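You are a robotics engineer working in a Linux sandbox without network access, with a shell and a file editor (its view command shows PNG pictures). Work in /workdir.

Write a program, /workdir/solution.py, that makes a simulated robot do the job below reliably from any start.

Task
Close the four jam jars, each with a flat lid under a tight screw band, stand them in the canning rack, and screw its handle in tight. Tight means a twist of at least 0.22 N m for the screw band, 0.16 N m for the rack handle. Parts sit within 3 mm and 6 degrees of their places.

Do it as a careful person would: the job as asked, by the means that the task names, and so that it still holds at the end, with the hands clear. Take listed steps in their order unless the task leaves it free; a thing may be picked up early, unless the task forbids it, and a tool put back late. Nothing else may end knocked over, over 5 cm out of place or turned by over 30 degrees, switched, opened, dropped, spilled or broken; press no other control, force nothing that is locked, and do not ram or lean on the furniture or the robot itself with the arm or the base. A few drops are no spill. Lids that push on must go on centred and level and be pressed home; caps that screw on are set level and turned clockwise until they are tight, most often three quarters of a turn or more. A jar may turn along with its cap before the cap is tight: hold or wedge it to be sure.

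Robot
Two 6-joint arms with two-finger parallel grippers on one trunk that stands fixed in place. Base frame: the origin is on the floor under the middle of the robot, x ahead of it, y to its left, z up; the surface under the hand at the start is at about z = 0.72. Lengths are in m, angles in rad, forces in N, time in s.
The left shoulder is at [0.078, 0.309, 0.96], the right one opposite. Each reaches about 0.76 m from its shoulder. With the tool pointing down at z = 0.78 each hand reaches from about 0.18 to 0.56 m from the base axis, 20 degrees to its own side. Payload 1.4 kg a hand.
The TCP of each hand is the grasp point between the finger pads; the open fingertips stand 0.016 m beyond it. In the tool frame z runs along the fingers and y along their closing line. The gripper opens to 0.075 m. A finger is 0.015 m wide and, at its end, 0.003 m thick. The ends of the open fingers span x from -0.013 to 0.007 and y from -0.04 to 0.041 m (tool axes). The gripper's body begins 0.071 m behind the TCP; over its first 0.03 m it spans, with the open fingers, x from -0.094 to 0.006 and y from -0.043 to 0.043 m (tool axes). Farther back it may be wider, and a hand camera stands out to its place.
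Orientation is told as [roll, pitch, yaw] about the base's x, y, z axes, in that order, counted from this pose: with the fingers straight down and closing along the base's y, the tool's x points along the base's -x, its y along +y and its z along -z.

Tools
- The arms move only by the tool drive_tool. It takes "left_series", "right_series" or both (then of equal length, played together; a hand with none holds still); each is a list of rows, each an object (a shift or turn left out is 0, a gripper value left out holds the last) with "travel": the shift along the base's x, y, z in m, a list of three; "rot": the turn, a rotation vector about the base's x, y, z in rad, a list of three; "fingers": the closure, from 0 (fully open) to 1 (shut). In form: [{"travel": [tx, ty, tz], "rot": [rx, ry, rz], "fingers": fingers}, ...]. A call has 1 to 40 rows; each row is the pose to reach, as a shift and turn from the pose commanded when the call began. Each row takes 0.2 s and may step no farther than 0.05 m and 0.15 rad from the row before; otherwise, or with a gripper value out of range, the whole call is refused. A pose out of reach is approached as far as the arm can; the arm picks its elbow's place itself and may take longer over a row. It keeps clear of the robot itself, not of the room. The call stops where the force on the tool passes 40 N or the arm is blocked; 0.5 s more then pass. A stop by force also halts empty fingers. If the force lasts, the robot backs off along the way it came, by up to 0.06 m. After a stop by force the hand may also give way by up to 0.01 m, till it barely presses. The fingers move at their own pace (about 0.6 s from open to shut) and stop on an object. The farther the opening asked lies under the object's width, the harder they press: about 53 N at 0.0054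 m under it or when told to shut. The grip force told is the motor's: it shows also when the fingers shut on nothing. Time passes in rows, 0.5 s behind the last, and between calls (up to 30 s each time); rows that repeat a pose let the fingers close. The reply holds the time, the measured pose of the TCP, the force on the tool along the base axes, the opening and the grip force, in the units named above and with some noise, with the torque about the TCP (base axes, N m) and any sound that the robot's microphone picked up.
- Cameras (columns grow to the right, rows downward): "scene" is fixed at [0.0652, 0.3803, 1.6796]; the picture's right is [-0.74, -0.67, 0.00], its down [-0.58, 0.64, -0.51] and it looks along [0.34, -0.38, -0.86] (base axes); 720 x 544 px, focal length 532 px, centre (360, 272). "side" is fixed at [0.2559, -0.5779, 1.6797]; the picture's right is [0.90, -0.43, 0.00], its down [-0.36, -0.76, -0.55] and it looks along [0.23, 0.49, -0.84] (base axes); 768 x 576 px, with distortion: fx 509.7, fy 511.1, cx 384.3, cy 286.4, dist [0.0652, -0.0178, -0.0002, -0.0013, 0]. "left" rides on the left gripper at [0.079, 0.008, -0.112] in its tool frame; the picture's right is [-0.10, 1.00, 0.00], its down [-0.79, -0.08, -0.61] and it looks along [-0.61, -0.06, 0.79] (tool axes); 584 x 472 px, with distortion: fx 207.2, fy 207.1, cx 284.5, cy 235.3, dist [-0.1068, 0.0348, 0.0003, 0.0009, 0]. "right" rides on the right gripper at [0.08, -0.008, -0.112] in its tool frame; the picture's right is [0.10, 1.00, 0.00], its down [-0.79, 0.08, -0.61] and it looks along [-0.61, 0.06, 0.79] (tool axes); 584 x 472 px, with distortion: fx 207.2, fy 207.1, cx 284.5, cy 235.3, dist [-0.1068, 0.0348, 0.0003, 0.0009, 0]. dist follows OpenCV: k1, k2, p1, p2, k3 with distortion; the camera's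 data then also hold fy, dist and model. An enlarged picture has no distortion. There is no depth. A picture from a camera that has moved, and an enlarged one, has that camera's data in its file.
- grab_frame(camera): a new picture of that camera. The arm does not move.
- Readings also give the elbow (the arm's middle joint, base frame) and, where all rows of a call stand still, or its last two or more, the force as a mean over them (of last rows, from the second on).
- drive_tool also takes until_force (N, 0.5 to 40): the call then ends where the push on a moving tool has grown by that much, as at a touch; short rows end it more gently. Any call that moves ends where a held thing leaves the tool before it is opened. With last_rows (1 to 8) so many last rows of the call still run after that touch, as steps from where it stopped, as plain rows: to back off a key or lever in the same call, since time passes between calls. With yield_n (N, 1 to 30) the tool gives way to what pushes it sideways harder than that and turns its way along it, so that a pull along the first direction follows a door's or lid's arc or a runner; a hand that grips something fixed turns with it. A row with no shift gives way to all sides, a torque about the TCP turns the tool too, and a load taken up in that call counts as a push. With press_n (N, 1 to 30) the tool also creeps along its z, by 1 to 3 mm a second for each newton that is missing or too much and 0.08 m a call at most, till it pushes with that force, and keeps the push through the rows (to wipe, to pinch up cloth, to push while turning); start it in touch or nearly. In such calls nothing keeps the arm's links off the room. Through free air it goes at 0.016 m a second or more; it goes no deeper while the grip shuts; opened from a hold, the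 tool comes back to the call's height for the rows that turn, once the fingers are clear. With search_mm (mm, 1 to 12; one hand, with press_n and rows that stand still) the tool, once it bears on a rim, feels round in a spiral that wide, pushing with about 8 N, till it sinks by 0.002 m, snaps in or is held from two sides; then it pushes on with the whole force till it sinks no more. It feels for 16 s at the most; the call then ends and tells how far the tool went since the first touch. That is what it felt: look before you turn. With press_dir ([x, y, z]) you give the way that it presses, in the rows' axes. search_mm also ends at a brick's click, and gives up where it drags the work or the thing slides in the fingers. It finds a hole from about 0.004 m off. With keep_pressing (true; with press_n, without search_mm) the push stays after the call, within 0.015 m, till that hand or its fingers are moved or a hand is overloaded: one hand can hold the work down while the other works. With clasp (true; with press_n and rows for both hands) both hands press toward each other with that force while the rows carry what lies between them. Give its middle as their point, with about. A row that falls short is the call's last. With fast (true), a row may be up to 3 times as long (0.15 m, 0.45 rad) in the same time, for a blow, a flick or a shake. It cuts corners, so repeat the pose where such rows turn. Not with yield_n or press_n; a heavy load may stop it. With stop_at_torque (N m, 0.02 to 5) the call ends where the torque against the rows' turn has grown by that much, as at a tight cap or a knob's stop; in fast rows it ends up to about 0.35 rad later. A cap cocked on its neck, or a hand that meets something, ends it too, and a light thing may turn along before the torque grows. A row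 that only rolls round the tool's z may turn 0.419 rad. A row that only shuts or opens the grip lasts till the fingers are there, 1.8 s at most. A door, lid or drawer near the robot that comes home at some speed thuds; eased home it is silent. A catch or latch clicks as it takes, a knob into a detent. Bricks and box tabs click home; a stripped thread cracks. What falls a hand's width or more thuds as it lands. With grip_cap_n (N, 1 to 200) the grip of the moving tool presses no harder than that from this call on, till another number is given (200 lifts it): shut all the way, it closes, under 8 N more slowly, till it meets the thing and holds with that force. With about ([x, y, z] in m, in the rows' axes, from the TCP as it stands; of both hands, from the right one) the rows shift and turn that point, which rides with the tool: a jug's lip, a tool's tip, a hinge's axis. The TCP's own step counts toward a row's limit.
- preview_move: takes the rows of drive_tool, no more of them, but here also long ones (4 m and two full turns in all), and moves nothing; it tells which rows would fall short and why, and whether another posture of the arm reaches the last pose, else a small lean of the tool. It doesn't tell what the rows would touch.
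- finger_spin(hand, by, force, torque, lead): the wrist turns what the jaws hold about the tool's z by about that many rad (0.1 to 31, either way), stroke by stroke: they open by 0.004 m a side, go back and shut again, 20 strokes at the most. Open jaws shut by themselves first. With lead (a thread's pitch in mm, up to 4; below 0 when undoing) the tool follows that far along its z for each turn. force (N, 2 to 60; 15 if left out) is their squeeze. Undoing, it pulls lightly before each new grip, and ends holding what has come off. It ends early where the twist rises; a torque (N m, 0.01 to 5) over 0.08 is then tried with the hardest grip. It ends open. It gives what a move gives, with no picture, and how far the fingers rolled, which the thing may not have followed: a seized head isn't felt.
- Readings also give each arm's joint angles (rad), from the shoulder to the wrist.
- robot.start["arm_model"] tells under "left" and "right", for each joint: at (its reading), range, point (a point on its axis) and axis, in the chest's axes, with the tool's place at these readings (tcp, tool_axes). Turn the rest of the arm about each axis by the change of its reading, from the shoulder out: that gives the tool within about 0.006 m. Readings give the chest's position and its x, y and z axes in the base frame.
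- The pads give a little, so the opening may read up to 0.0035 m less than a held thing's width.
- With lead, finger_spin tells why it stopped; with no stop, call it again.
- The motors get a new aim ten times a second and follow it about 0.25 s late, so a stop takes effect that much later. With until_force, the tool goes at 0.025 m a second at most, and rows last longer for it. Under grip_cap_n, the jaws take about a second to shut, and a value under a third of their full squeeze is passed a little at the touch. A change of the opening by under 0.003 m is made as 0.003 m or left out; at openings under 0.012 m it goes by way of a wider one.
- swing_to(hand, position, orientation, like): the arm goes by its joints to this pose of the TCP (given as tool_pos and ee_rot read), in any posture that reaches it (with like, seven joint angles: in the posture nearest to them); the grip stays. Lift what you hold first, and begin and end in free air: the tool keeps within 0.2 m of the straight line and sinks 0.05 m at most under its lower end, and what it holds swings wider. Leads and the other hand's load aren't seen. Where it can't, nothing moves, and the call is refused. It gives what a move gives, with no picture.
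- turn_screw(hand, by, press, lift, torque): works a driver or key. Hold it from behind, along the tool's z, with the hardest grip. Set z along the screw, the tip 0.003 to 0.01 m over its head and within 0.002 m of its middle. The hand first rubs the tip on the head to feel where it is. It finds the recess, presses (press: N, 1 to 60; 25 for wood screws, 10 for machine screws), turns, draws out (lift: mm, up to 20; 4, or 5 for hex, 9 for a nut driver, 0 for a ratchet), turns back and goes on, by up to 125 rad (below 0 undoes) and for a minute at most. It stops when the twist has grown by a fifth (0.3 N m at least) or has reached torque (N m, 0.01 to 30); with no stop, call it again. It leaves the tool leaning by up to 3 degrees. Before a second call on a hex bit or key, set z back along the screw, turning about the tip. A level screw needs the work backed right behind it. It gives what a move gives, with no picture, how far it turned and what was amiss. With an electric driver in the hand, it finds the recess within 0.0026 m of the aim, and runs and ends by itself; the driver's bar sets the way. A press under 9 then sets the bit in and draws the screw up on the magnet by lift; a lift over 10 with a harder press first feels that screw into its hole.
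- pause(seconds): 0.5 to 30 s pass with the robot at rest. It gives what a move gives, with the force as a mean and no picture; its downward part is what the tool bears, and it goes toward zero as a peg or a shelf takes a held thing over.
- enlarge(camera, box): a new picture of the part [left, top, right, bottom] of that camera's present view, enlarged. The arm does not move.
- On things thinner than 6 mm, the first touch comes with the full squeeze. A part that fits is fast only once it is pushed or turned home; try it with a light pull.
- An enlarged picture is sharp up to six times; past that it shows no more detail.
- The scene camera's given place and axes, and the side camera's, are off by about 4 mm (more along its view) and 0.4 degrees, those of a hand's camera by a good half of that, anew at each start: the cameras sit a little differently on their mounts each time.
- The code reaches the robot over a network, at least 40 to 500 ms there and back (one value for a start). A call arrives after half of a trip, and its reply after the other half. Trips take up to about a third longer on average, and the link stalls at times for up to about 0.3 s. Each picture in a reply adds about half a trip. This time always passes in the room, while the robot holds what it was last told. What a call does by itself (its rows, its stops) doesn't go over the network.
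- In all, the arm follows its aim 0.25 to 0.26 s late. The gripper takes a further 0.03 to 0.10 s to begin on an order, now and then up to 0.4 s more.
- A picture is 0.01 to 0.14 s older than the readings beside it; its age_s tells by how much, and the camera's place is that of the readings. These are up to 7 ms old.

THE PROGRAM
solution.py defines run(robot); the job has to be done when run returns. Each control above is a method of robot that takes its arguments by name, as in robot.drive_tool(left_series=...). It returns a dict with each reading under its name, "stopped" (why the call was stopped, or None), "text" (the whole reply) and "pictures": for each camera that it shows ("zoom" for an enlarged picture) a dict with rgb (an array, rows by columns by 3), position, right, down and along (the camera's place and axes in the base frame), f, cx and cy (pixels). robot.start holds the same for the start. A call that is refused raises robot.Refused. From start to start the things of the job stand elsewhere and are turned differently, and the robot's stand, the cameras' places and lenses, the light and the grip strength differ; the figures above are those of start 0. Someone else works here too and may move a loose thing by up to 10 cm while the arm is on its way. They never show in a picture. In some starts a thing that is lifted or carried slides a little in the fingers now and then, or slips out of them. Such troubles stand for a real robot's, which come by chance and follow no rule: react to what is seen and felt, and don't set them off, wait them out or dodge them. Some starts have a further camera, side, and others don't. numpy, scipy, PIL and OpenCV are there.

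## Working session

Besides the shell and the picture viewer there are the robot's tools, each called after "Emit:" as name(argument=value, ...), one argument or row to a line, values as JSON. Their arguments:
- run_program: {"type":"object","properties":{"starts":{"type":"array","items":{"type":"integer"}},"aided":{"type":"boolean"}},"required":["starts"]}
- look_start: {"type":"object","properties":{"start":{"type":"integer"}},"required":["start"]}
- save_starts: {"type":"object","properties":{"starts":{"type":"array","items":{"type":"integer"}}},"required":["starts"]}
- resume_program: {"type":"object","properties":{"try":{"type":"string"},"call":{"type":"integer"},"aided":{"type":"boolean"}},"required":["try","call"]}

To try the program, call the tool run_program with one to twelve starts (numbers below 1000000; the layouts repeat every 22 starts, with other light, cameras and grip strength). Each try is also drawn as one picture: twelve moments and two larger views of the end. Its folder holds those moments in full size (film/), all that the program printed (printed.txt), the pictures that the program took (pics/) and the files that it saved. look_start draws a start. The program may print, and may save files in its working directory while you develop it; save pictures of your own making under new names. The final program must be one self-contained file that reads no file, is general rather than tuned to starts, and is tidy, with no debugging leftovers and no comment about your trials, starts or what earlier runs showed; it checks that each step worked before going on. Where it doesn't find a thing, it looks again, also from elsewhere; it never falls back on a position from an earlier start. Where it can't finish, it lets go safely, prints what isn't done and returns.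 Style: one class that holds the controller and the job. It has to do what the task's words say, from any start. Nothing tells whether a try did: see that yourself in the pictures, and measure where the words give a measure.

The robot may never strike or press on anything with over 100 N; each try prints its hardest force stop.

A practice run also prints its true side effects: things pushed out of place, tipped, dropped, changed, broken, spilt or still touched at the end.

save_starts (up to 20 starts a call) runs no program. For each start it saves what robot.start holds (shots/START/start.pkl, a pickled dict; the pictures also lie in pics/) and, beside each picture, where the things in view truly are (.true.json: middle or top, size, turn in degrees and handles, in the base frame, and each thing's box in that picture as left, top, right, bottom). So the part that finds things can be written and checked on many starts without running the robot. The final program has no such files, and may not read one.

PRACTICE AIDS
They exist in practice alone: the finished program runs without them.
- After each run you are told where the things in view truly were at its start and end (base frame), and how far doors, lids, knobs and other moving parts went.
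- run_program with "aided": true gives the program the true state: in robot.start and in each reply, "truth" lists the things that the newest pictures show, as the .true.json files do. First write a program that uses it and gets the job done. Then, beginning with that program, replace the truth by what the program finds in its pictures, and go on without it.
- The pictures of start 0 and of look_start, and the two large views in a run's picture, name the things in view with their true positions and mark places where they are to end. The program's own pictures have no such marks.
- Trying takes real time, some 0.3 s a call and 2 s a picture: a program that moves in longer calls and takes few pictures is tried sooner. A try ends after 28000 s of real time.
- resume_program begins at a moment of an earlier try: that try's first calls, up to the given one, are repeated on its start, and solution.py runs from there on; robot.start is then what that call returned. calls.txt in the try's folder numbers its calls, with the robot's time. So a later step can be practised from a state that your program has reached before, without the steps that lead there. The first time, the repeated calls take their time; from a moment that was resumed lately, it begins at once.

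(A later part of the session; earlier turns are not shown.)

Emit:
run_program(
  starts=[113,114,116,120,121,122,125,126,127,129,130,131],
  aided=true,
)

```text
start 113: the program ran to its end; ended at 2067 s after 843 calls; force stops 0; side effects: none; picture: runs/029_start113/film.png
truly, at the start (base frame, m): canning rack middle [0.467, -0.06, 0.737], turned -110.0 degrees; strawberry jam jar middle [0.689, -0.028, 0.753], turned -45.0 degrees; flat lid middle [0.564, 0.147, 0.747], turned -90.0 degrees; strawberry jam jar middle [0.651, 0.302, 0.769], turned 4.0 degrees; flat lid middle [0.564, 0.227, 0.747], turned -90.0 degrees; strawberry jam jar middle [0.698, -0.253, 0.769], turned 15.0 degrees; flat lid middle [0.563, -0.264, 0.747], turned -90.0 degrees; strawberry jam jar middle [0.672, -0.36, 0.769], turned 117.0 degrees; flat lid middle [0.563, -0.344, 0.747], turned -90.0 degrees; screw band middle [0.419, 0.139, 0.739], turned -43.0 degrees; screw band middle [0.47, 0.324, 0.743], turned 27.0 degrees; screw band middle [0.404, -0.292, 0.735], turned 153.0 degrees; screw band middle [0.421, -0.392, 0.74], turned 159.0 degrees; rack handle middle [0.475, -0.465, 0.742], turned -14.0 degrees; jam jar board middle [0.569, 0.222, 0.732], turned -90.0 degrees; jam jar board middle [0.568, -0.339, 0.733], turned -90.0 degrees
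truly, at the end (base frame, m): canning rack middle [0.467, -0.06, 0.737], turned -110.0 degrees; strawberry jam jar middle [0.44, -0.002, 0.758], turned 5.0 degrees; flat lid middle [0.44, -0.002, 0.791], turned -172.0 degrees; strawberry jam jar middle [0.41, -0.085, 0.758], turned 73.0 degrees; flat lid middle [0.41, -0.084, 0.791], turned 100.0 degrees; strawberry jam jar middle [0.492, -0.117, 0.758], turned 20.0 degrees; flat lid middle [0.492, -0.118, 0.791], turned -2.0 degrees; strawberry jam jar middle [0.523, -0.035, 0.758], turned -109.0 degrees; flat lid middle [0.523, -0.035, 0.791], turned -56.0 degrees; screw band middle [0.41, -0.085, 0.788], turned -42.0 degrees; screw band middle [0.44, -0.002, 0.788], turned -67.0 degrees; screw band middle [0.492, -0.117, 0.788], turned -123.0 degrees; screw band middle [0.523, -0.035, 0.788], turned -167.0 degrees; rack handle middle [0.475, -0.465, 0.742], turned -12.0 degrees
LEFT ["the handle isn't screwed in tight"] calls 843 cpu 160 troubles 8 664 no handle is within reach ; 677 no handle is within reach ; 697 no handle is within reach ; 711 the handle isn't where it should be ; 745 no handle is within reach ; 770 the handle isn't where it should be

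start 114: the program ran to its end; ended at 5150 s after 1502 calls; force stops 0; side effects: jj jar3 on the floor; picture: runs/029_start114/film.png
truly, at the start (base frame, m): canning rack middle [0.421, -0.066, 0.737], turned -45.0 degrees; strawberry jam jar middle [0.625, -0.082, 0.753], turned -82.0 degrees; flat lid middle [0.509, 0.157, 0.747], turned -87.0 degrees; strawberry jam jar middle [0.714, 0.245, 0.747], turned 95.0 degrees; flat lid middle [0.505, 0.237, 0.747], turned -87.0 degrees; strawberry jam jar middle [0.757, -0.403, 0.747], turned -92.0 degrees; flat lid middle [0.561, -0.3, 0.747], turned -92.0 degrees; strawberry jam jar middle [0.476, -0.499, 0.769], turned -68.0 degrees; flat lid middle [0.557, -0.38, 0.747], turned -92.0 degrees; screw band middle [0.408, 0.14, 0.743], turned -3.0 degrees; screw band middle [0.415, 0.309, 0.743], turned -62.0 degrees; screw band middle [0.452, -0.274, 0.743], turned 14.0 degrees; screw band middle [0.392, -0.374, 0.727], turned 128.0 degrees; rack handle middle [0.631, -0.427, 0.749], turned -137.0 degrees; jam jar board middle [0.562, -0.375, 0.733], turned -92.0 degrees; jam jar board middle [0.51, 0.232, 0.732], turned -87.0 degrees
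truly, at the end (base frame, m): canning rack middle [0.421, -0.066, 0.737], turned -45.0 degrees; strawberry jam jar middle [0.306, 0.11, 0.753], turned -46.0 degrees; flat lid middle [0.268, 0.259, 0.747], turned -94.0 degrees; strawberry jam jar middle [0.301, 0.258, 0.748], turned 87.0 degrees; flat lid middle [0.306, 0.109, 0.786], turned 141.0 degrees; strawberry jam jar middle [0.308, -0.386, 0.753], turned 67.0 degrees; flat lid middle [0.282, -0.102, 0.722], turned 153.0 degrees; strawberry jam jar middle [0.356, 0.404, 0.033], turned -159.0 degrees; flat lid middle [0.309, -0.386, 0.786], turned -12.0 degrees; screw band middle [0.271, 0.259, 0.748], turned 86.0 degrees; screw band middle [0.306, 0.11, 0.783], turned 77.0 degrees; screw band middle [0.452, -0.274, 0.743], turned 14.0 degrees; screw band middle [0.308, -0.386, 0.783], turned -157.0 degrees; rack handle middle [0.634, -0.431, 0.749], turned -64.0 degrees
LEFT ["2 jars aren't closed tight", "4 jars aren't in the rack", "the handle isn't screwed in tight"] calls 1502 cpu 2348 troubles 20 88 stopped in row 8 (right hand): the held thing left ; 259 stopped in row 6 (left hand): the held thing left  ; 276 the jar isn't where it should be ; 337 the fingers missed the jar ; 643 there is no free way ; 687 the jar isn't where it should be

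start 116: the program ran to its end; ended at 2494 s after 1015 calls; force stops 0; side effects: none; picture: runs/029_start116/film.png
truly, at the start (base frame, m): canning rack middle [0.452, -0.143, 0.737], turned 179.0 degrees; strawberry jam jar middle [0.662, -0.131, 0.753], turned 18.0 degrees; flat lid middle [0.564, 0.092, 0.747], turned -88.0 degrees; strawberry jam jar middle [0.651, 0.175, 0.769], turned -98.0 degrees; flat lid middle [0.561, 0.172, 0.747], turned -88.0 degrees; strawberry jam jar middle [0.656, -0.337, 0.769], turned -74.0 degrees; flat lid middle [0.566, -0.338, 0.747], turned -89.0 degrees; strawberry jam jar middle [0.622, -0.497, 0.769], turned 24.0 degrees; flat lid middle [0.567, -0.418, 0.747], turned -89.0 degrees; screw band middle [0.416, 0.085, 0.738], turned -99.0 degrees; screw band middle [0.626, 0.264, 0.743], turned 105.0 degrees; screw band middle [0.381, -0.388, 0.727], turned 0.0 degrees; screw band middle [0.465, -0.376, 0.743], turned -87.0 degrees; rack handle middle [0.575, -0.563, 0.74], turned 132.0 degrees; jam jar board middle [0.566, 0.167, 0.732], turned -88.0 degrees; jam jar board middle [0.572, -0.413, 0.733], turned -89.0 degrees
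truly, at the end (base frame, m): canning rack middle [0.452, -0.143, 0.737], turned 179.0 degrees; strawberry jam jar middle [0.409, -0.098, 0.758], turned 53.0 degrees; flat lid middle [0.409, -0.097, 0.791], turned 8.0 degrees; strawberry jam jar middle [0.408, -0.187, 0.758], turned 149.0 degrees; flat lid middle [0.408, -0.187, 0.791], turned 33.0 degrees; strawberry jam jar middle [0.496, -0.099, 0.758], turned 130.0 degrees; flat lid middle [0.497, -0.099, 0.791], turned 46.0 degrees; strawberry jam jar middle [0.494, -0.187, 0.758], turned 72.0 degrees; flat lid middle [0.494, -0.187, 0.791], turned -79.0 degrees; screw band middle [0.408, -0.187, 0.788], turned -97.0 degrees; screw band middle [0.409, -0.098, 0.788], turned 104.0 degrees; screw band middle [0.494, -0.187, 0.788], turned 106.0 degrees; screw band middle [0.496, -0.099, 0.788], turned -68.0 degrees; rack handle middle [0.452, -0.143, 0.787], turned -72.0 degrees
LEFT ["the handle isn't screwed in tight"] calls 1015 cpu 219 troubles 11 87 the hand doesn't get to the jar ; 148 the hand doesn't get to the lid ; 514 the hand doesn't get to the lid ; 806 the handle isn't where it should be ; 839 the handle isn't seen ; 871 the handle isn't seen

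start 120: the program ran to its end; ended at 2293 s after 892 calls; force stops 0; side effects: none; picture: runs/029_start120/film.png
truly, at the start (base frame, m): canning rack middle [0.43, -0.048, 0.737], turned 10.0 degrees; strawberry jam jar middle [0.7, -0.104, 0.753], turned -122.0 degrees; flat lid middle [0.558, 0.155, 0.747], turned -90.0 degrees; strawberry jam jar middle [0.591, 0.32, 0.769], turned 35.0 degrees; flat lid middle [0.558, 0.235, 0.747], turned -90.0 degrees; strawberry jam jar middle [0.7, -0.278, 0.769], turned 137.0 degrees; flat lid middle [0.558, -0.275, 0.747], turned -90.0 degrees; strawberry jam jar middle [0.66, -0.381, 0.769], turned -116.0 degrees; flat lid middle [0.558, -0.355, 0.747], turned -90.0 degrees; screw band middle [0.379, 0.118, 0.727], turned -85.0 degrees; screw band middle [0.434, 0.239, 0.743], turned -84.0 degrees; screw band middle [0.383, -0.251, 0.727], turned -162.0 degrees; screw band middle [0.386, -0.345, 0.727], turned 33.0 degrees; rack handle middle [0.518, -0.498, 0.743], turned -25.0 degrees; jam jar board middle [0.563, 0.23, 0.732], turned -90.0 degrees; jam jar board middle [0.563, -0.35, 0.733], turned -90.0 degrees
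truly, at the end (base frame, m): canning rack middle [0.428, -0.05, 0.737], turned 10.0 degrees; strawberry jam jar middle [0.463, 0.001, 0.758], turned -91.0 degrees; flat lid middle [0.376, -0.014, 0.791], turned -132.0 degrees; strawberry jam jar middle [0.376, -0.014, 0.758], turned -18.0 degrees; flat lid middle [0.463, 0.002, 0.791], turned -135.0 degrees; strawberry jam jar middle [0.391, -0.101, 0.758], turned -20.0 degrees; flat lid middle [0.478, -0.086, 0.791], turned 101.0 degrees; strawberry jam jar middle [0.478, -0.086, 0.758], turned 35.0 degrees; flat lid middle [0.391, -0.102, 0.791], turned -36.0 degrees; screw band middle [0.463, 0.001, 0.788], turned 80.0 degrees; screw band middle [0.376, -0.014, 0.788], turned 87.0 degrees; screw band middle [0.478, -0.086, 0.788], turned -151.0 degrees; screw band middle [0.391, -0.101, 0.788], turned 129.0 degrees; rack handle middle [0.428, -0.05, 0.783], turned 156.0 degrees
LEFT [] calls 892 cpu 105 troubles 2 108 the jar isn't where it should be ; 162 the hand doesn't get to the band

start 121: the program ran to its end; ended at 2239 s after 872 calls; force stops 0; side effects: none; picture: runs/029_start121/film.png
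truly, at the start (base frame, m): canning rack middle [0.508, -0.079, 0.737], turned -90.0 degrees; strawberry jam jar middle [0.685, 0.016, 0.753], turned -5.0 degrees; flat lid middle [0.558, 0.155, 0.747], turned -90.0 degrees; strawberry jam jar middle [0.642, 0.329, 0.769], turned 94.0 degrees; flat lid middle [0.558, 0.235, 0.747], turned -90.0 degrees; strawberry jam jar middle [0.695, -0.331, 0.769], turned 64.0 degrees; flat lid middle [0.563, -0.326, 0.747], turned -98.0 degrees; strawberry jam jar middle [0.642, -0.417, 0.769], turned -58.0 degrees; flat lid middle [0.553, -0.405, 0.747], turned -98.0 degrees; screw band middle [0.458, 0.099, 0.743], turned 127.0 degrees; screw band middle [0.411, 0.297, 0.738], turned -143.0 degrees; screw band middle [0.439, -0.29, 0.743], turned 92.0 degrees; screw band middle [0.39, -0.378, 0.727], turned -170.0 degrees; rack handle middle [0.609, -0.493, 0.749], turned -75.0 degrees; jam jar board middle [0.558, -0.401, 0.733], turned -98.0 degrees; jam jar board middle [0.563, 0.23, 0.732], turned -90.0 degrees
truly, at the end (base frame, m): canning rack middle [0.507, -0.078, 0.737], turned -90.0 degrees; strawberry jam jar middle [0.462, -0.124, 0.758], turned -37.0 degrees; flat lid middle [0.462, -0.033, 0.791], turned -132.0 degrees; strawberry jam jar middle [0.462, -0.033, 0.758], turned -133.0 degrees; flat lid middle [0.462, -0.123, 0.791], turned -65.0 degrees; strawberry jam jar middle [0.551, -0.035, 0.758], turned 108.0 degrees; flat lid middle [0.549, -0.123, 0.791], turned -46.0 degrees; strawberry jam jar middle [0.549, -0.123, 0.758], turned 139.0 degrees; flat lid middle [0.55, -0.036, 0.791], turned -89.0 degrees; screw band middle [0.462, -0.033, 0.788], turned -27.0 degrees; screw band middle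 [0.462, -0.124, 0.788], turned -125.0 degrees; screw band middle [0.551, -0.035, 0.788], turned 52.0 degrees; screw band middle [0.549, -0.123, 0.788], turned -113.0 degrees; rack handle middle [0.507, -0.078, 0.786], turned 88.0 degrees
LEFT ["the handle isn't screwed in tight"] calls 872 cpu 91 troubles 9 427 the hand doesn't get to the lid ; 749 the hand doesn't get to the handle ; 770 the handle isn't where it was ; 784 the handle isn't where it was ; 798 the handle isn't where it was ; 812 the handle isn't where it was

start 122: the program ran to its end; ended at 3022 s after 1196 calls; force stops 0; side effects: none; picture: runs/029_start122/film.png
truly, at the start (base frame, m): canning rack middle [0.595, -0.113, 0.737], turned -17.0 degrees; strawberry jam jar middle [0.659, 0.081, 0.769], turned 160.0 degrees; flat lid middle [0.558, 0.105, 0.747], turned -90.0 degrees; strawberry jam jar middle [0.699, 0.197, 0.769], turned 10.0 degrees; flat lid middle [0.558, 0.185, 0.747], turned -90.0 degrees; strawberry jam jar middle [0.72, -0.319, 0.759], turned -19.0 degrees; flat lid middle [0.531, -0.346, 0.747], turned -87.0 degrees; strawberry jam jar middle [0.671, -0.459, 0.769], turned -177.0 degrees; flat lid middle [0.536, -0.425, 0.747], turned -87.0 degrees; screw band middle [0.416, 0.065, 0.738], turned -110.0 degrees; screw band middle [0.58, 0.264, 0.743], turned 6.0 degrees; screw band middle [0.355, -0.367, 0.727], turned -132.0 degrees; screw band middle [0.361, -0.465, 0.727], turned -134.0 degrees; rack handle middle [0.472, -0.529, 0.749], turned 111.0 degrees; jam jar board middle [0.54, -0.42, 0.733], turned -87.0 degrees; jam jar board middle [0.563, 0.18, 0.732], turned -90.0 degrees
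truly, at the end (base frame, m): canning rack middle [0.594, -0.112, 0.737], turned -18.0 degrees; strawberry jam jar middle [0.539, -0.14, 0.758], turned -103.0 degrees; flat lid middle [0.539, -0.14, 0.791], turned -126.0 degrees; strawberry jam jar middle [0.566, -0.054, 0.758], turned -145.0 degrees; flat lid middle [0.566, -0.054, 0.791], turned 61.0 degrees; strawberry jam jar middle [0.649, -0.082, 0.758], turned -91.0 degrees; flat lid middle [0.623, -0.166, 0.791], turned 50.0 degrees; strawberry jam jar middle [0.622, -0.166, 0.758], turned 81.0 degrees; flat lid middle [0.65, -0.082, 0.791], turned -87.0 degrees; screw band middle [0.566, -0.054, 0.788], turned -20.0 degrees; screw band middle [0.539, -0.14, 0.788], turned 78.0 degrees; screw band middle [0.622, -0.166, 0.788], turned -114.0 degrees; screw band middle [0.649, -0.082, 0.788], turned -122.0 degrees; rack handle middle [0.594, -0.112, 0.786], turned 71.0 degrees
LEFT ["the handle isn't screwed in tight"] calls 1196 cpu 251 troubles 13 128 the jar isn't where it should be ; 215 the lid doesn't sit on its jar ; 256 the lid isn't where it should be ; 273 the lid isn't where it should be ; 958 the hand doesn't get to the handle ; 992 no handle is within reach

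start 125: the program ran to its end; ended at 3194 s after 1152 calls; force stops 0; side effects: none; picture: runs/029_start125/film.png
truly, at the start (base frame, m): canning rack middle [0.541, -0.047, 0.737], turned 0.0 degrees; strawberry jam jar middle [0.707, -0.099, 0.753], turned 178.0 degrees; flat lid middle [0.545, 0.153, 0.747], turned -92.0 degrees; strawberry jam jar middle [0.669, 0.211, 0.769], turned -129.0 degrees; flat lid middle [0.548, 0.233, 0.747], turned -92.0 degrees; strawberry jam jar middle [0.656, -0.272, 0.769], turned -15.0 degrees; flat lid middle [0.553, -0.262, 0.747], turned -85.0 degrees; strawberry jam jar middle [0.66, -0.36, 0.769], turned -111.0 degrees; flat lid middle [0.561, -0.342, 0.747], turned -85.0 degrees; screw band middle [0.441, 0.104, 0.743], turned -81.0 degrees; screw band middle [0.47, 0.261, 0.743], turned -17.0 degrees; screw band middle [0.458, -0.462, 0.743], turned -127.0 degrees; screw band middle [0.469, -0.253, 0.743], turned -137.0 degrees; rack handle middle [0.545, -0.425, 0.749], turned -121.0 degrees; jam jar board middle [0.552, 0.227, 0.732], turned -92.0 degrees; jam jar board middle [0.565, -0.337, 0.733], turned -85.0 degrees
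truly, at the end (base frame, m): canning rack middle [0.541, -0.047, 0.737], turned 0.0 degrees; strawberry jam jar middle [0.583, -0.002, 0.758], turned 86.0 degrees; flat lid middle [0.583, -0.003, 0.793], turned -127.0 degrees; strawberry jam jar middle [0.496, -0.001, 0.758], turned 5.0 degrees; flat lid middle [0.496, -0.002, 0.791], turned -31.0 degrees; strawberry jam jar middle [0.496, -0.091, 0.758], turned 119.0 degrees; flat lid middle [0.495, -0.091, 0.791], turned 19.0 degrees; strawberry jam jar middle [0.584, -0.092, 0.758], turned -34.0 degrees; flat lid middle [0.584, -0.092, 0.791], turned -63.0 degrees; screw band middle [0.496, -0.001, 0.788], turned -121.0 degrees; screw band middle [0.583, -0.002, 0.788], turned -78.0 degrees; screw band middle [0.496, -0.091, 0.788], turned -26.0 degrees; screw band middle [0.584, -0.092, 0.788], turned -169.0 degrees; rack handle middle [0.541, -0.047, 0.787], turned 22.0 degrees
LEFT ["the handle isn't screwed in tight"] calls 1152 cpu 189 troubles 16 156 the hand doesn't get to the lid ; 516 the lid doesn't sit on its jar ; 537 the lid doesn't sit on its jar ; 548 the jar isn't where it was ; 558 the jar isn't where it was ; 592 the lid doesn't sit on its jar

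start 126: the program ran to its end; ended at 836 s after 336 calls; force stops 0; side effects: jj lid3 is still touched; picture: runs/029_start126/film.png
truly, at the start (base frame, m): canning rack middle [0.499, -0.012, 0.737], turned -89.0 degrees; strawberry jam jar middle [0.691, 0.02, 0.753], turned -111.0 degrees; flat lid middle [0.538, 0.197, 0.747], turned -93.0 degrees; strawberry jam jar middle [0.664, 0.25, 0.769], turned -46.0 degrees; flat lid middle [0.543, 0.277, 0.747], turned -93.0 degrees; strawberry jam jar middle [0.617, -0.318, 0.769], turned -8.0 degrees; flat lid middle [0.553, -0.247, 0.747], turned -108.0 degrees; strawberry jam jar middle [0.706, -0.419, 0.748], turned 75.0 degrees; flat lid middle [0.529, -0.323, 0.747], turned -108.0 degrees; screw band middle [0.382, 0.154, 0.736], turned -26.0 degrees; screw band middle [0.419, 0.32, 0.743], turned -113.0 degrees; screw band middle [0.45, -0.213, 0.743], turned 127.0 degrees; screw band middle [0.445, -0.325, 0.743], turned 175.0 degrees; rack handle middle [0.375, -0.462, 0.733], turned -97.0 degrees; yellow t-shirt middle [0.571, -0.651, 0.752], its own corners (two of the hem, then the upper outer ends) [[0.484, -0.659, 0.722], [0.557, -0.646, 0.721], [0.617, -0.75, 0.721], [0.513, -0.575, 0.721]], the middle of its top edge [0.659, -0.674, 0.722], 21% lying open; jam jar board middle [0.535, -0.32, 0.733], turned -108.0 degrees
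truly, at the end (base frame, m): canning rack middle [0.499, -0.012, 0.737], turned -89.0 degrees; strawberry jam jar middle [0.281, 0.098, 0.753], turned 43.0 degrees; flat lid middle [0.538, 0.197, 0.747], turned -93.0 degrees; strawberry jam jar middle [0.322, 0.286, 0.753], turned 11.0 degrees; flat lid middle [0.282, 0.098, 0.786], turned 114.0 degrees; strawberry jam jar middle [0.262, -0.279, 0.753], turned 63.0 degrees; flat lid middle [0.553, -0.247, 0.747], turned -108.0 degrees; strawberry jam jar middle [0.31, -0.217, 0.753], turned -8.0 degrees; flat lid middle [0.158, -0.546, 0.941], turned 131.0 degrees; screw band middle [0.281, 0.098, 0.783], turned 152.0 degrees; screw band middle [0.419, 0.32, 0.743], turned -113.0 degrees; screw band middle [0.45, -0.213, 0.743], turned 127.0 degrees; screw band middle [0.445, -0.325, 0.743], turned 175.0 degrees; rack handle middle [0.375, -0.462, 0.733], turned -97.0 degrees
LEFT ["3 jars aren't closed tight", "4 jars aren't in the rack", "the handle isn't screwed in tight"] calls 336 cpu 69 troubles 12 129 the jar isn't where it should be ; 146 the jar isn't where it was ; 295 the jar isn't where it should be ; 302 no room to put the lid ; 307 no room to put the lid ; 312 no room to put the lid

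start 127: the program ran to its end; ended at 3769 s after 1305 calls; force stops 0; side effects: none; picture: runs/029_start127/film.png
truly, at the start (base frame, m): canning rack middle [0.573, -0.058, 0.737], turned -65.0 degrees; strawberry jam jar middle [0.732, 0.141, 0.747], turned 87.0 degrees; flat lid middle [0.54, 0.163, 0.747], turned -91.0 degrees; strawberry jam jar middle [0.443, 0.329, 0.769], turned 39.0 degrees; flat lid middle [0.541, 0.243, 0.747], turned -91.0 degrees; strawberry jam jar middle [0.657, -0.257, 0.769], turned -25.0 degrees; flat lid middle [0.55, -0.268, 0.747], turned -90.0 degrees; strawberry jam jar middle [0.613, -0.533, 0.747], turned 177.0 degrees; flat lid middle [0.55, -0.348, 0.747], turned -90.0 degrees; screw band middle [0.37, 0.086, 0.727], turned -172.0 degrees; screw band middle [0.458, 0.244, 0.743], turned -91.0 degrees; screw band middle [0.393, -0.293, 0.736], turned 172.0 degrees; screw band middle [0.431, -0.375, 0.743], turned 164.0 degrees; rack handle middle [0.536, -0.419, 0.749], turned 101.0 degrees; jam jar board middle [0.546, 0.238, 0.732], turned -91.0 degrees; jam jar board middle [0.555, -0.343, 0.733], turned -90.0 degrees
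truly, at the end (base frame, m): canning rack middle [0.573, -0.058, 0.737], turned -65.0 degrees; strawberry jam jar middle [0.313, 0.266, 0.757], turned 102.0 degrees; flat lid middle [0.313, 0.265, 0.724], turned -104.0 degrees; strawberry jam jar middle [0.551, -0.116, 0.758], turned 148.0 degrees; flat lid middle [0.551, -0.115, 0.791], turned 152.0 degrees; strawberry jam jar middle [0.593, 0.0, 0.758], turned -18.0 degrees; flat lid middle [0.63, -0.079, 0.791], turned -142.0 degrees; strawberry jam jar middle [0.63, -0.079, 0.758], turned 127.0 degrees; flat lid middle [0.594, 0.0, 0.791], turned -148.0 degrees; screw band middle [0.313, 0.266, 0.727], turned 19.0 degrees; screw band middle [0.551, -0.116, 0.788], turned 51.0 degrees; screw band middle [0.593, 0.0, 0.788], turned 118.0 degrees; screw band middle [0.63, -0.079, 0.788], turned -152.0 degrees; rack handle middle [0.536, -0.419, 0.749], turned 101.0 degrees
LEFT ["1 jars aren't closed tight", "1 jars aren't in the rack", "the handle isn't screwed in tight"] calls 1305 cpu 689 troubles 21 105 the jar isn't where it was ; 115 the jar isn't where it was ; 137 the jar isn't where it should be ; 204 the hand doesn't get to the lid ; 235 the jar isn't where it was ; 247 the jar isn't where it should be

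start 129: the program ran to its end; ended at 2476 s after 951 calls; force stops 0; side effects: none; picture: runs/029_start129/film.png
truly, at the start (base frame, m): canning rack middle [0.513, -0.06, 0.737], turned -90.0 degrees; strawberry jam jar middle [0.67, -0.004, 0.753], turned 96.0 degrees; flat lid middle [0.526, 0.132, 0.747], turned -97.0 degrees; strawberry jam jar middle [0.616, 0.239, 0.769], turned -23.0 degrees; flat lid middle [0.537, 0.212, 0.747], turned -97.0 degrees; strawberry jam jar middle [0.421, -0.245, 0.769], turned -173.0 degrees; flat lid middle [0.541, -0.265, 0.747], turned -81.0 degrees; strawberry jam jar middle [0.637, -0.364, 0.769], turned -90.0 degrees; flat lid middle [0.554, -0.343, 0.747], turned -81.0 degrees; screw band middle [0.42, 0.094, 0.743], turned 157.0 degrees; screw band middle [0.462, 0.277, 0.743], turned -48.0 degrees; screw band middle [0.474, -0.331, 0.743], turned 102.0 degrees; screw band middle [0.377, -0.335, 0.727], turned -122.0 degrees; rack handle middle [0.553, -0.442, 0.749], turned -24.0 degrees; jam jar board middle [0.541, 0.206, 0.732], turned -97.0 degrees; yellow t-shirt middle [0.571, -0.701, 0.752], its own corners (two of the hem, then the upper outer ends) [[0.484, -0.709, 0.722], [0.557, -0.696, 0.721], [0.617, -0.8, 0.721], [0.513, -0.625, 0.721]], the middle of its top edge [0.659, -0.724, 0.722], 21% lying open
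truly, at the end (base frame, m): canning rack middle [0.513, -0.063, 0.737], turned -90.0 degrees; strawberry jam jar middle [0.556, -0.106, 0.758], turned 31.0 degrees; flat lid middle [0.469, -0.106, 0.791], turned 155.0 degrees; strawberry jam jar middle [0.469, -0.106, 0.758], turned 97.0 degrees; flat lid middle [0.556, -0.105, 0.791], turned 172.0 degrees; strawberry jam jar middle [0.47, -0.02, 0.758], turned -168.0 degrees; flat lid middle [0.469, -0.019, 0.791], turned 68.0 degrees; strawberry jam jar middle [0.559, -0.02, 0.758], turned -80.0 degrees; flat lid middle [0.558, -0.02, 0.791], turned 157.0 degrees; screw band middle [0.556, -0.106, 0.788], turned 51.0 degrees; screw band middle [0.469, -0.106, 0.788], turned 131.0 degrees; screw band middle [0.47, -0.02, 0.788], turned 153.0 degrees; screw band middle [0.559, -0.02, 0.788], turned -2.0 degrees; rack handle middle [0.513, -0.063, 0.787], turned 156.0 degrees
LEFT ["the handle isn't screwed in tight"] calls 951 cpu 225 troubles 10 109 the jar isn't where it should be ; 571 stopped in row 9 (right hand): the held thing left ; 739 the hand doesn't get to the handle ; 769 the handle isn't where it should be ; 802 the handle isn't seen ; 834 the handle isn't seen

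start 130: the program ran to its end; ended at 2146 s after 898 calls; force stops 0; side effects: none; picture: runs/029_start130/film.png
truly, at the start (base frame, m): canning rack middle [0.485, -0.074, 0.737], turned -162.0 degrees; strawberry jam jar middle [0.7, -0.065, 0.753], turned -96.0 degrees; flat lid middle [0.558, 0.155, 0.747], turned -90.0 degrees; strawberry jam jar middle [0.544, 0.318, 0.769], turned -90.0 degrees; flat lid middle [0.558, 0.235, 0.747], turned -90.0 degrees; strawberry jam jar middle [0.575, -0.265, 0.769], turned 23.0 degrees; flat lid middle [0.481, -0.292, 0.747], turned -83.0 degrees; strawberry jam jar middle [0.581, -0.36, 0.769], turned -43.0 degrees; flat lid middle [0.491, -0.372, 0.747], turned -83.0 degrees; screw band middle [0.41, 0.115, 0.737], turned 31.0 degrees; screw band middle [0.426, 0.235, 0.743], turned -63.0 degrees; screw band middle [0.314, -0.362, 0.727], turned -127.0 degrees; screw band middle [0.42, -0.411, 0.743], turned 99.0 degrees; rack handle middle [0.553, -0.447, 0.749], turned 150.0 degrees; jam jar board middle [0.496, -0.366, 0.733], turned -83.0 degrees; jam jar board middle [0.563, 0.23, 0.732], turned -90.0 degrees
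truly, at the end (base frame, m): canning rack middle [0.483, -0.077, 0.737], turned -163.0 degrees; strawberry jam jar middle [0.455, -0.133, 0.758], turned -68.0 degrees; flat lid middle [0.455, -0.132, 0.791], turned 164.0 degrees; strawberry jam jar middle [0.429, -0.048, 0.758], turned 45.0 degrees; flat lid middle [0.428, -0.047, 0.791], turned 154.0 degrees; strawberry jam jar middle [0.513, -0.022, 0.758], turned -135.0 degrees; flat lid middle [0.514, -0.022, 0.791], turned -165.0 degrees; strawberry jam jar middle [0.54, -0.106, 0.758], turned -179.0 degrees; flat lid middle [0.54, -0.106, 0.791], turned -22.0 degrees; screw band middle [0.429, -0.048, 0.788], turned -112.0 degrees; screw band middle [0.455, -0.133, 0.788], turned 89.0 degrees; screw band middle [0.54, -0.106, 0.788], turned 125.0 degrees; screw band middle [0.513, -0.022, 0.788], turned -87.0 degrees; rack handle middle [0.483, -0.077, 0.783], turned -141.0 degrees
LEFT [] calls 898 cpu 65 troubles 0

start 131: the program ran to its end; ended at 2460 s after 948 calls; force stops 0; side effects: none; picture: runs/029_start131/film.png
truly, at the start (base frame, m): canning rack middle [0.455, -0.117, 0.737], turned 93.0 degrees; strawberry jam jar middle [0.682, -0.006, 0.753], turned -154.0 degrees; flat lid middle [0.558, 0.105, 0.747], turned -90.0 degrees; strawberry jam jar middle [0.575, 0.283, 0.769], turned 10.0 degrees; flat lid middle [0.558, 0.185, 0.747], turned -90.0 degrees; strawberry jam jar middle [0.538, -0.6, 0.747], turned -1.0 degrees; flat lid middle [0.549, -0.334, 0.747], turned -89.0 degrees; strawberry jam jar middle [0.685, -0.405, 0.769], turned 7.0 degrees; flat lid middle [0.551, -0.413, 0.747], turned -89.0 degrees; screw band middle [0.421, 0.061,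 0.738], turned -36.0 degrees; screw band middle [0.443, 0.238, 0.743], turned -5.0 degrees; screw band middle [0.466, -0.371, 0.743], turned -128.0 degrees; screw band middle [0.444, -0.465, 0.743], turned -163.0 degrees; rack handle middle [0.57, -0.478, 0.749], turned -80.0 degrees; jam jar board middle [0.563, 0.18, 0.732], turned -90.0 degrees; jam jar board middle [0.556, -0.408, 0.733], turned -89.0 degrees
truly, at the end (base frame, m): canning rack middle [0.455, -0.115, 0.737], turned 90.0 degrees; strawberry jam jar middle [0.411, -0.157, 0.758], turned -125.0 degrees; flat lid middle [0.41, -0.157, 0.791], turned 9.0 degrees; strawberry jam jar middle [0.411, -0.071, 0.758], turned 138.0 degrees; flat lid middle [0.412, -0.071, 0.791], turned 161.0 degrees; strawberry jam jar middle [0.5, -0.16, 0.758], turned -18.0 degrees; flat lid middle [0.499, -0.072, 0.791], turned -105.0 degrees; strawberry jam jar middle [0.498, -0.072, 0.758], turned 65.0 degrees; flat lid middle [0.5, -0.16, 0.791], turned -146.0 degrees; screw band middle [0.411, -0.071, 0.788], turned -31.0 degrees; screw band middle [0.411, -0.157, 0.788], turned -106.0 degrees; screw band middle [0.498, -0.072, 0.788], turned 108.0 degrees; screw band middle [0.5, -0.16, 0.788], turned 72.0 degrees; rack handle middle [0.455, -0.115, 0.783], turned -126.0 degrees
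LEFT [] calls 948 cpu 217 troubles 1 124 the hand doesn't get to the jar
```

```bash
cd /workdir && ls && wc -l src/*.py
```

```text
K.pkl
all.py
b.sh
body.pkl
cal.pkl
cand.pkl
ck_handle.pkl
ck_racked.pkl
data.pkl
dd.py
dev.py
ed.py
ex
fallen.pkl
hl.sh
jars.pkl
jj.py
lab.pkl
lab.py
lab2.py
lg.py
lg2.py
lq.py
m0.pkl
m1.pkl
m1.txt
m2.txt
mock.py
mont.py
off.py
p1.py
p2.py
pics
pp.pkl
prof.py
runs
sh.py
shots
solution.py
src
src_c7
start0
state.pkl
t1.py
t10.py
t11.py
t12.py
t13.py
t14.py
t15.py
t16.py
t17.py
t18.py
t19.py
t2.py
t20.py
t21.py
t22.py
t23.py
t24.py
t25.py
t26.py
t27.py
t28.py
t29.py
t3.py
t30.py
t31.py
t32.py
t33.py
t34.py
t35.py
t36.py
t37.py
t38.py
t39.py
t4.py
t40.py
t41.py
t42.py
t43.py
t44.py
t45.py
t46.py
t47.py
t48.py
t49.py
t5.py
t50.py
t51.py
t52.py
t53.py
t54.py
t55.py
t56.py
t57.py
t58.py
t59.py
t6.py
t60.py
t7.py
t8.py
t9.py
v
v007.pkl
vis.py
   78 src/a_geom.py
  245 src/b_see.py
   49 src/c_shapes.py
  225 src/d_arm.py
  229 src/e_world.py
  119 src/e_z_find.py
  139 src/f_ctl.py
   85 src/g_cal.py
   49 src/h_plan.py
  161 src/h_see.py
  264 src/i_pick.py
  276 src/j_job.py
 1919 total
```

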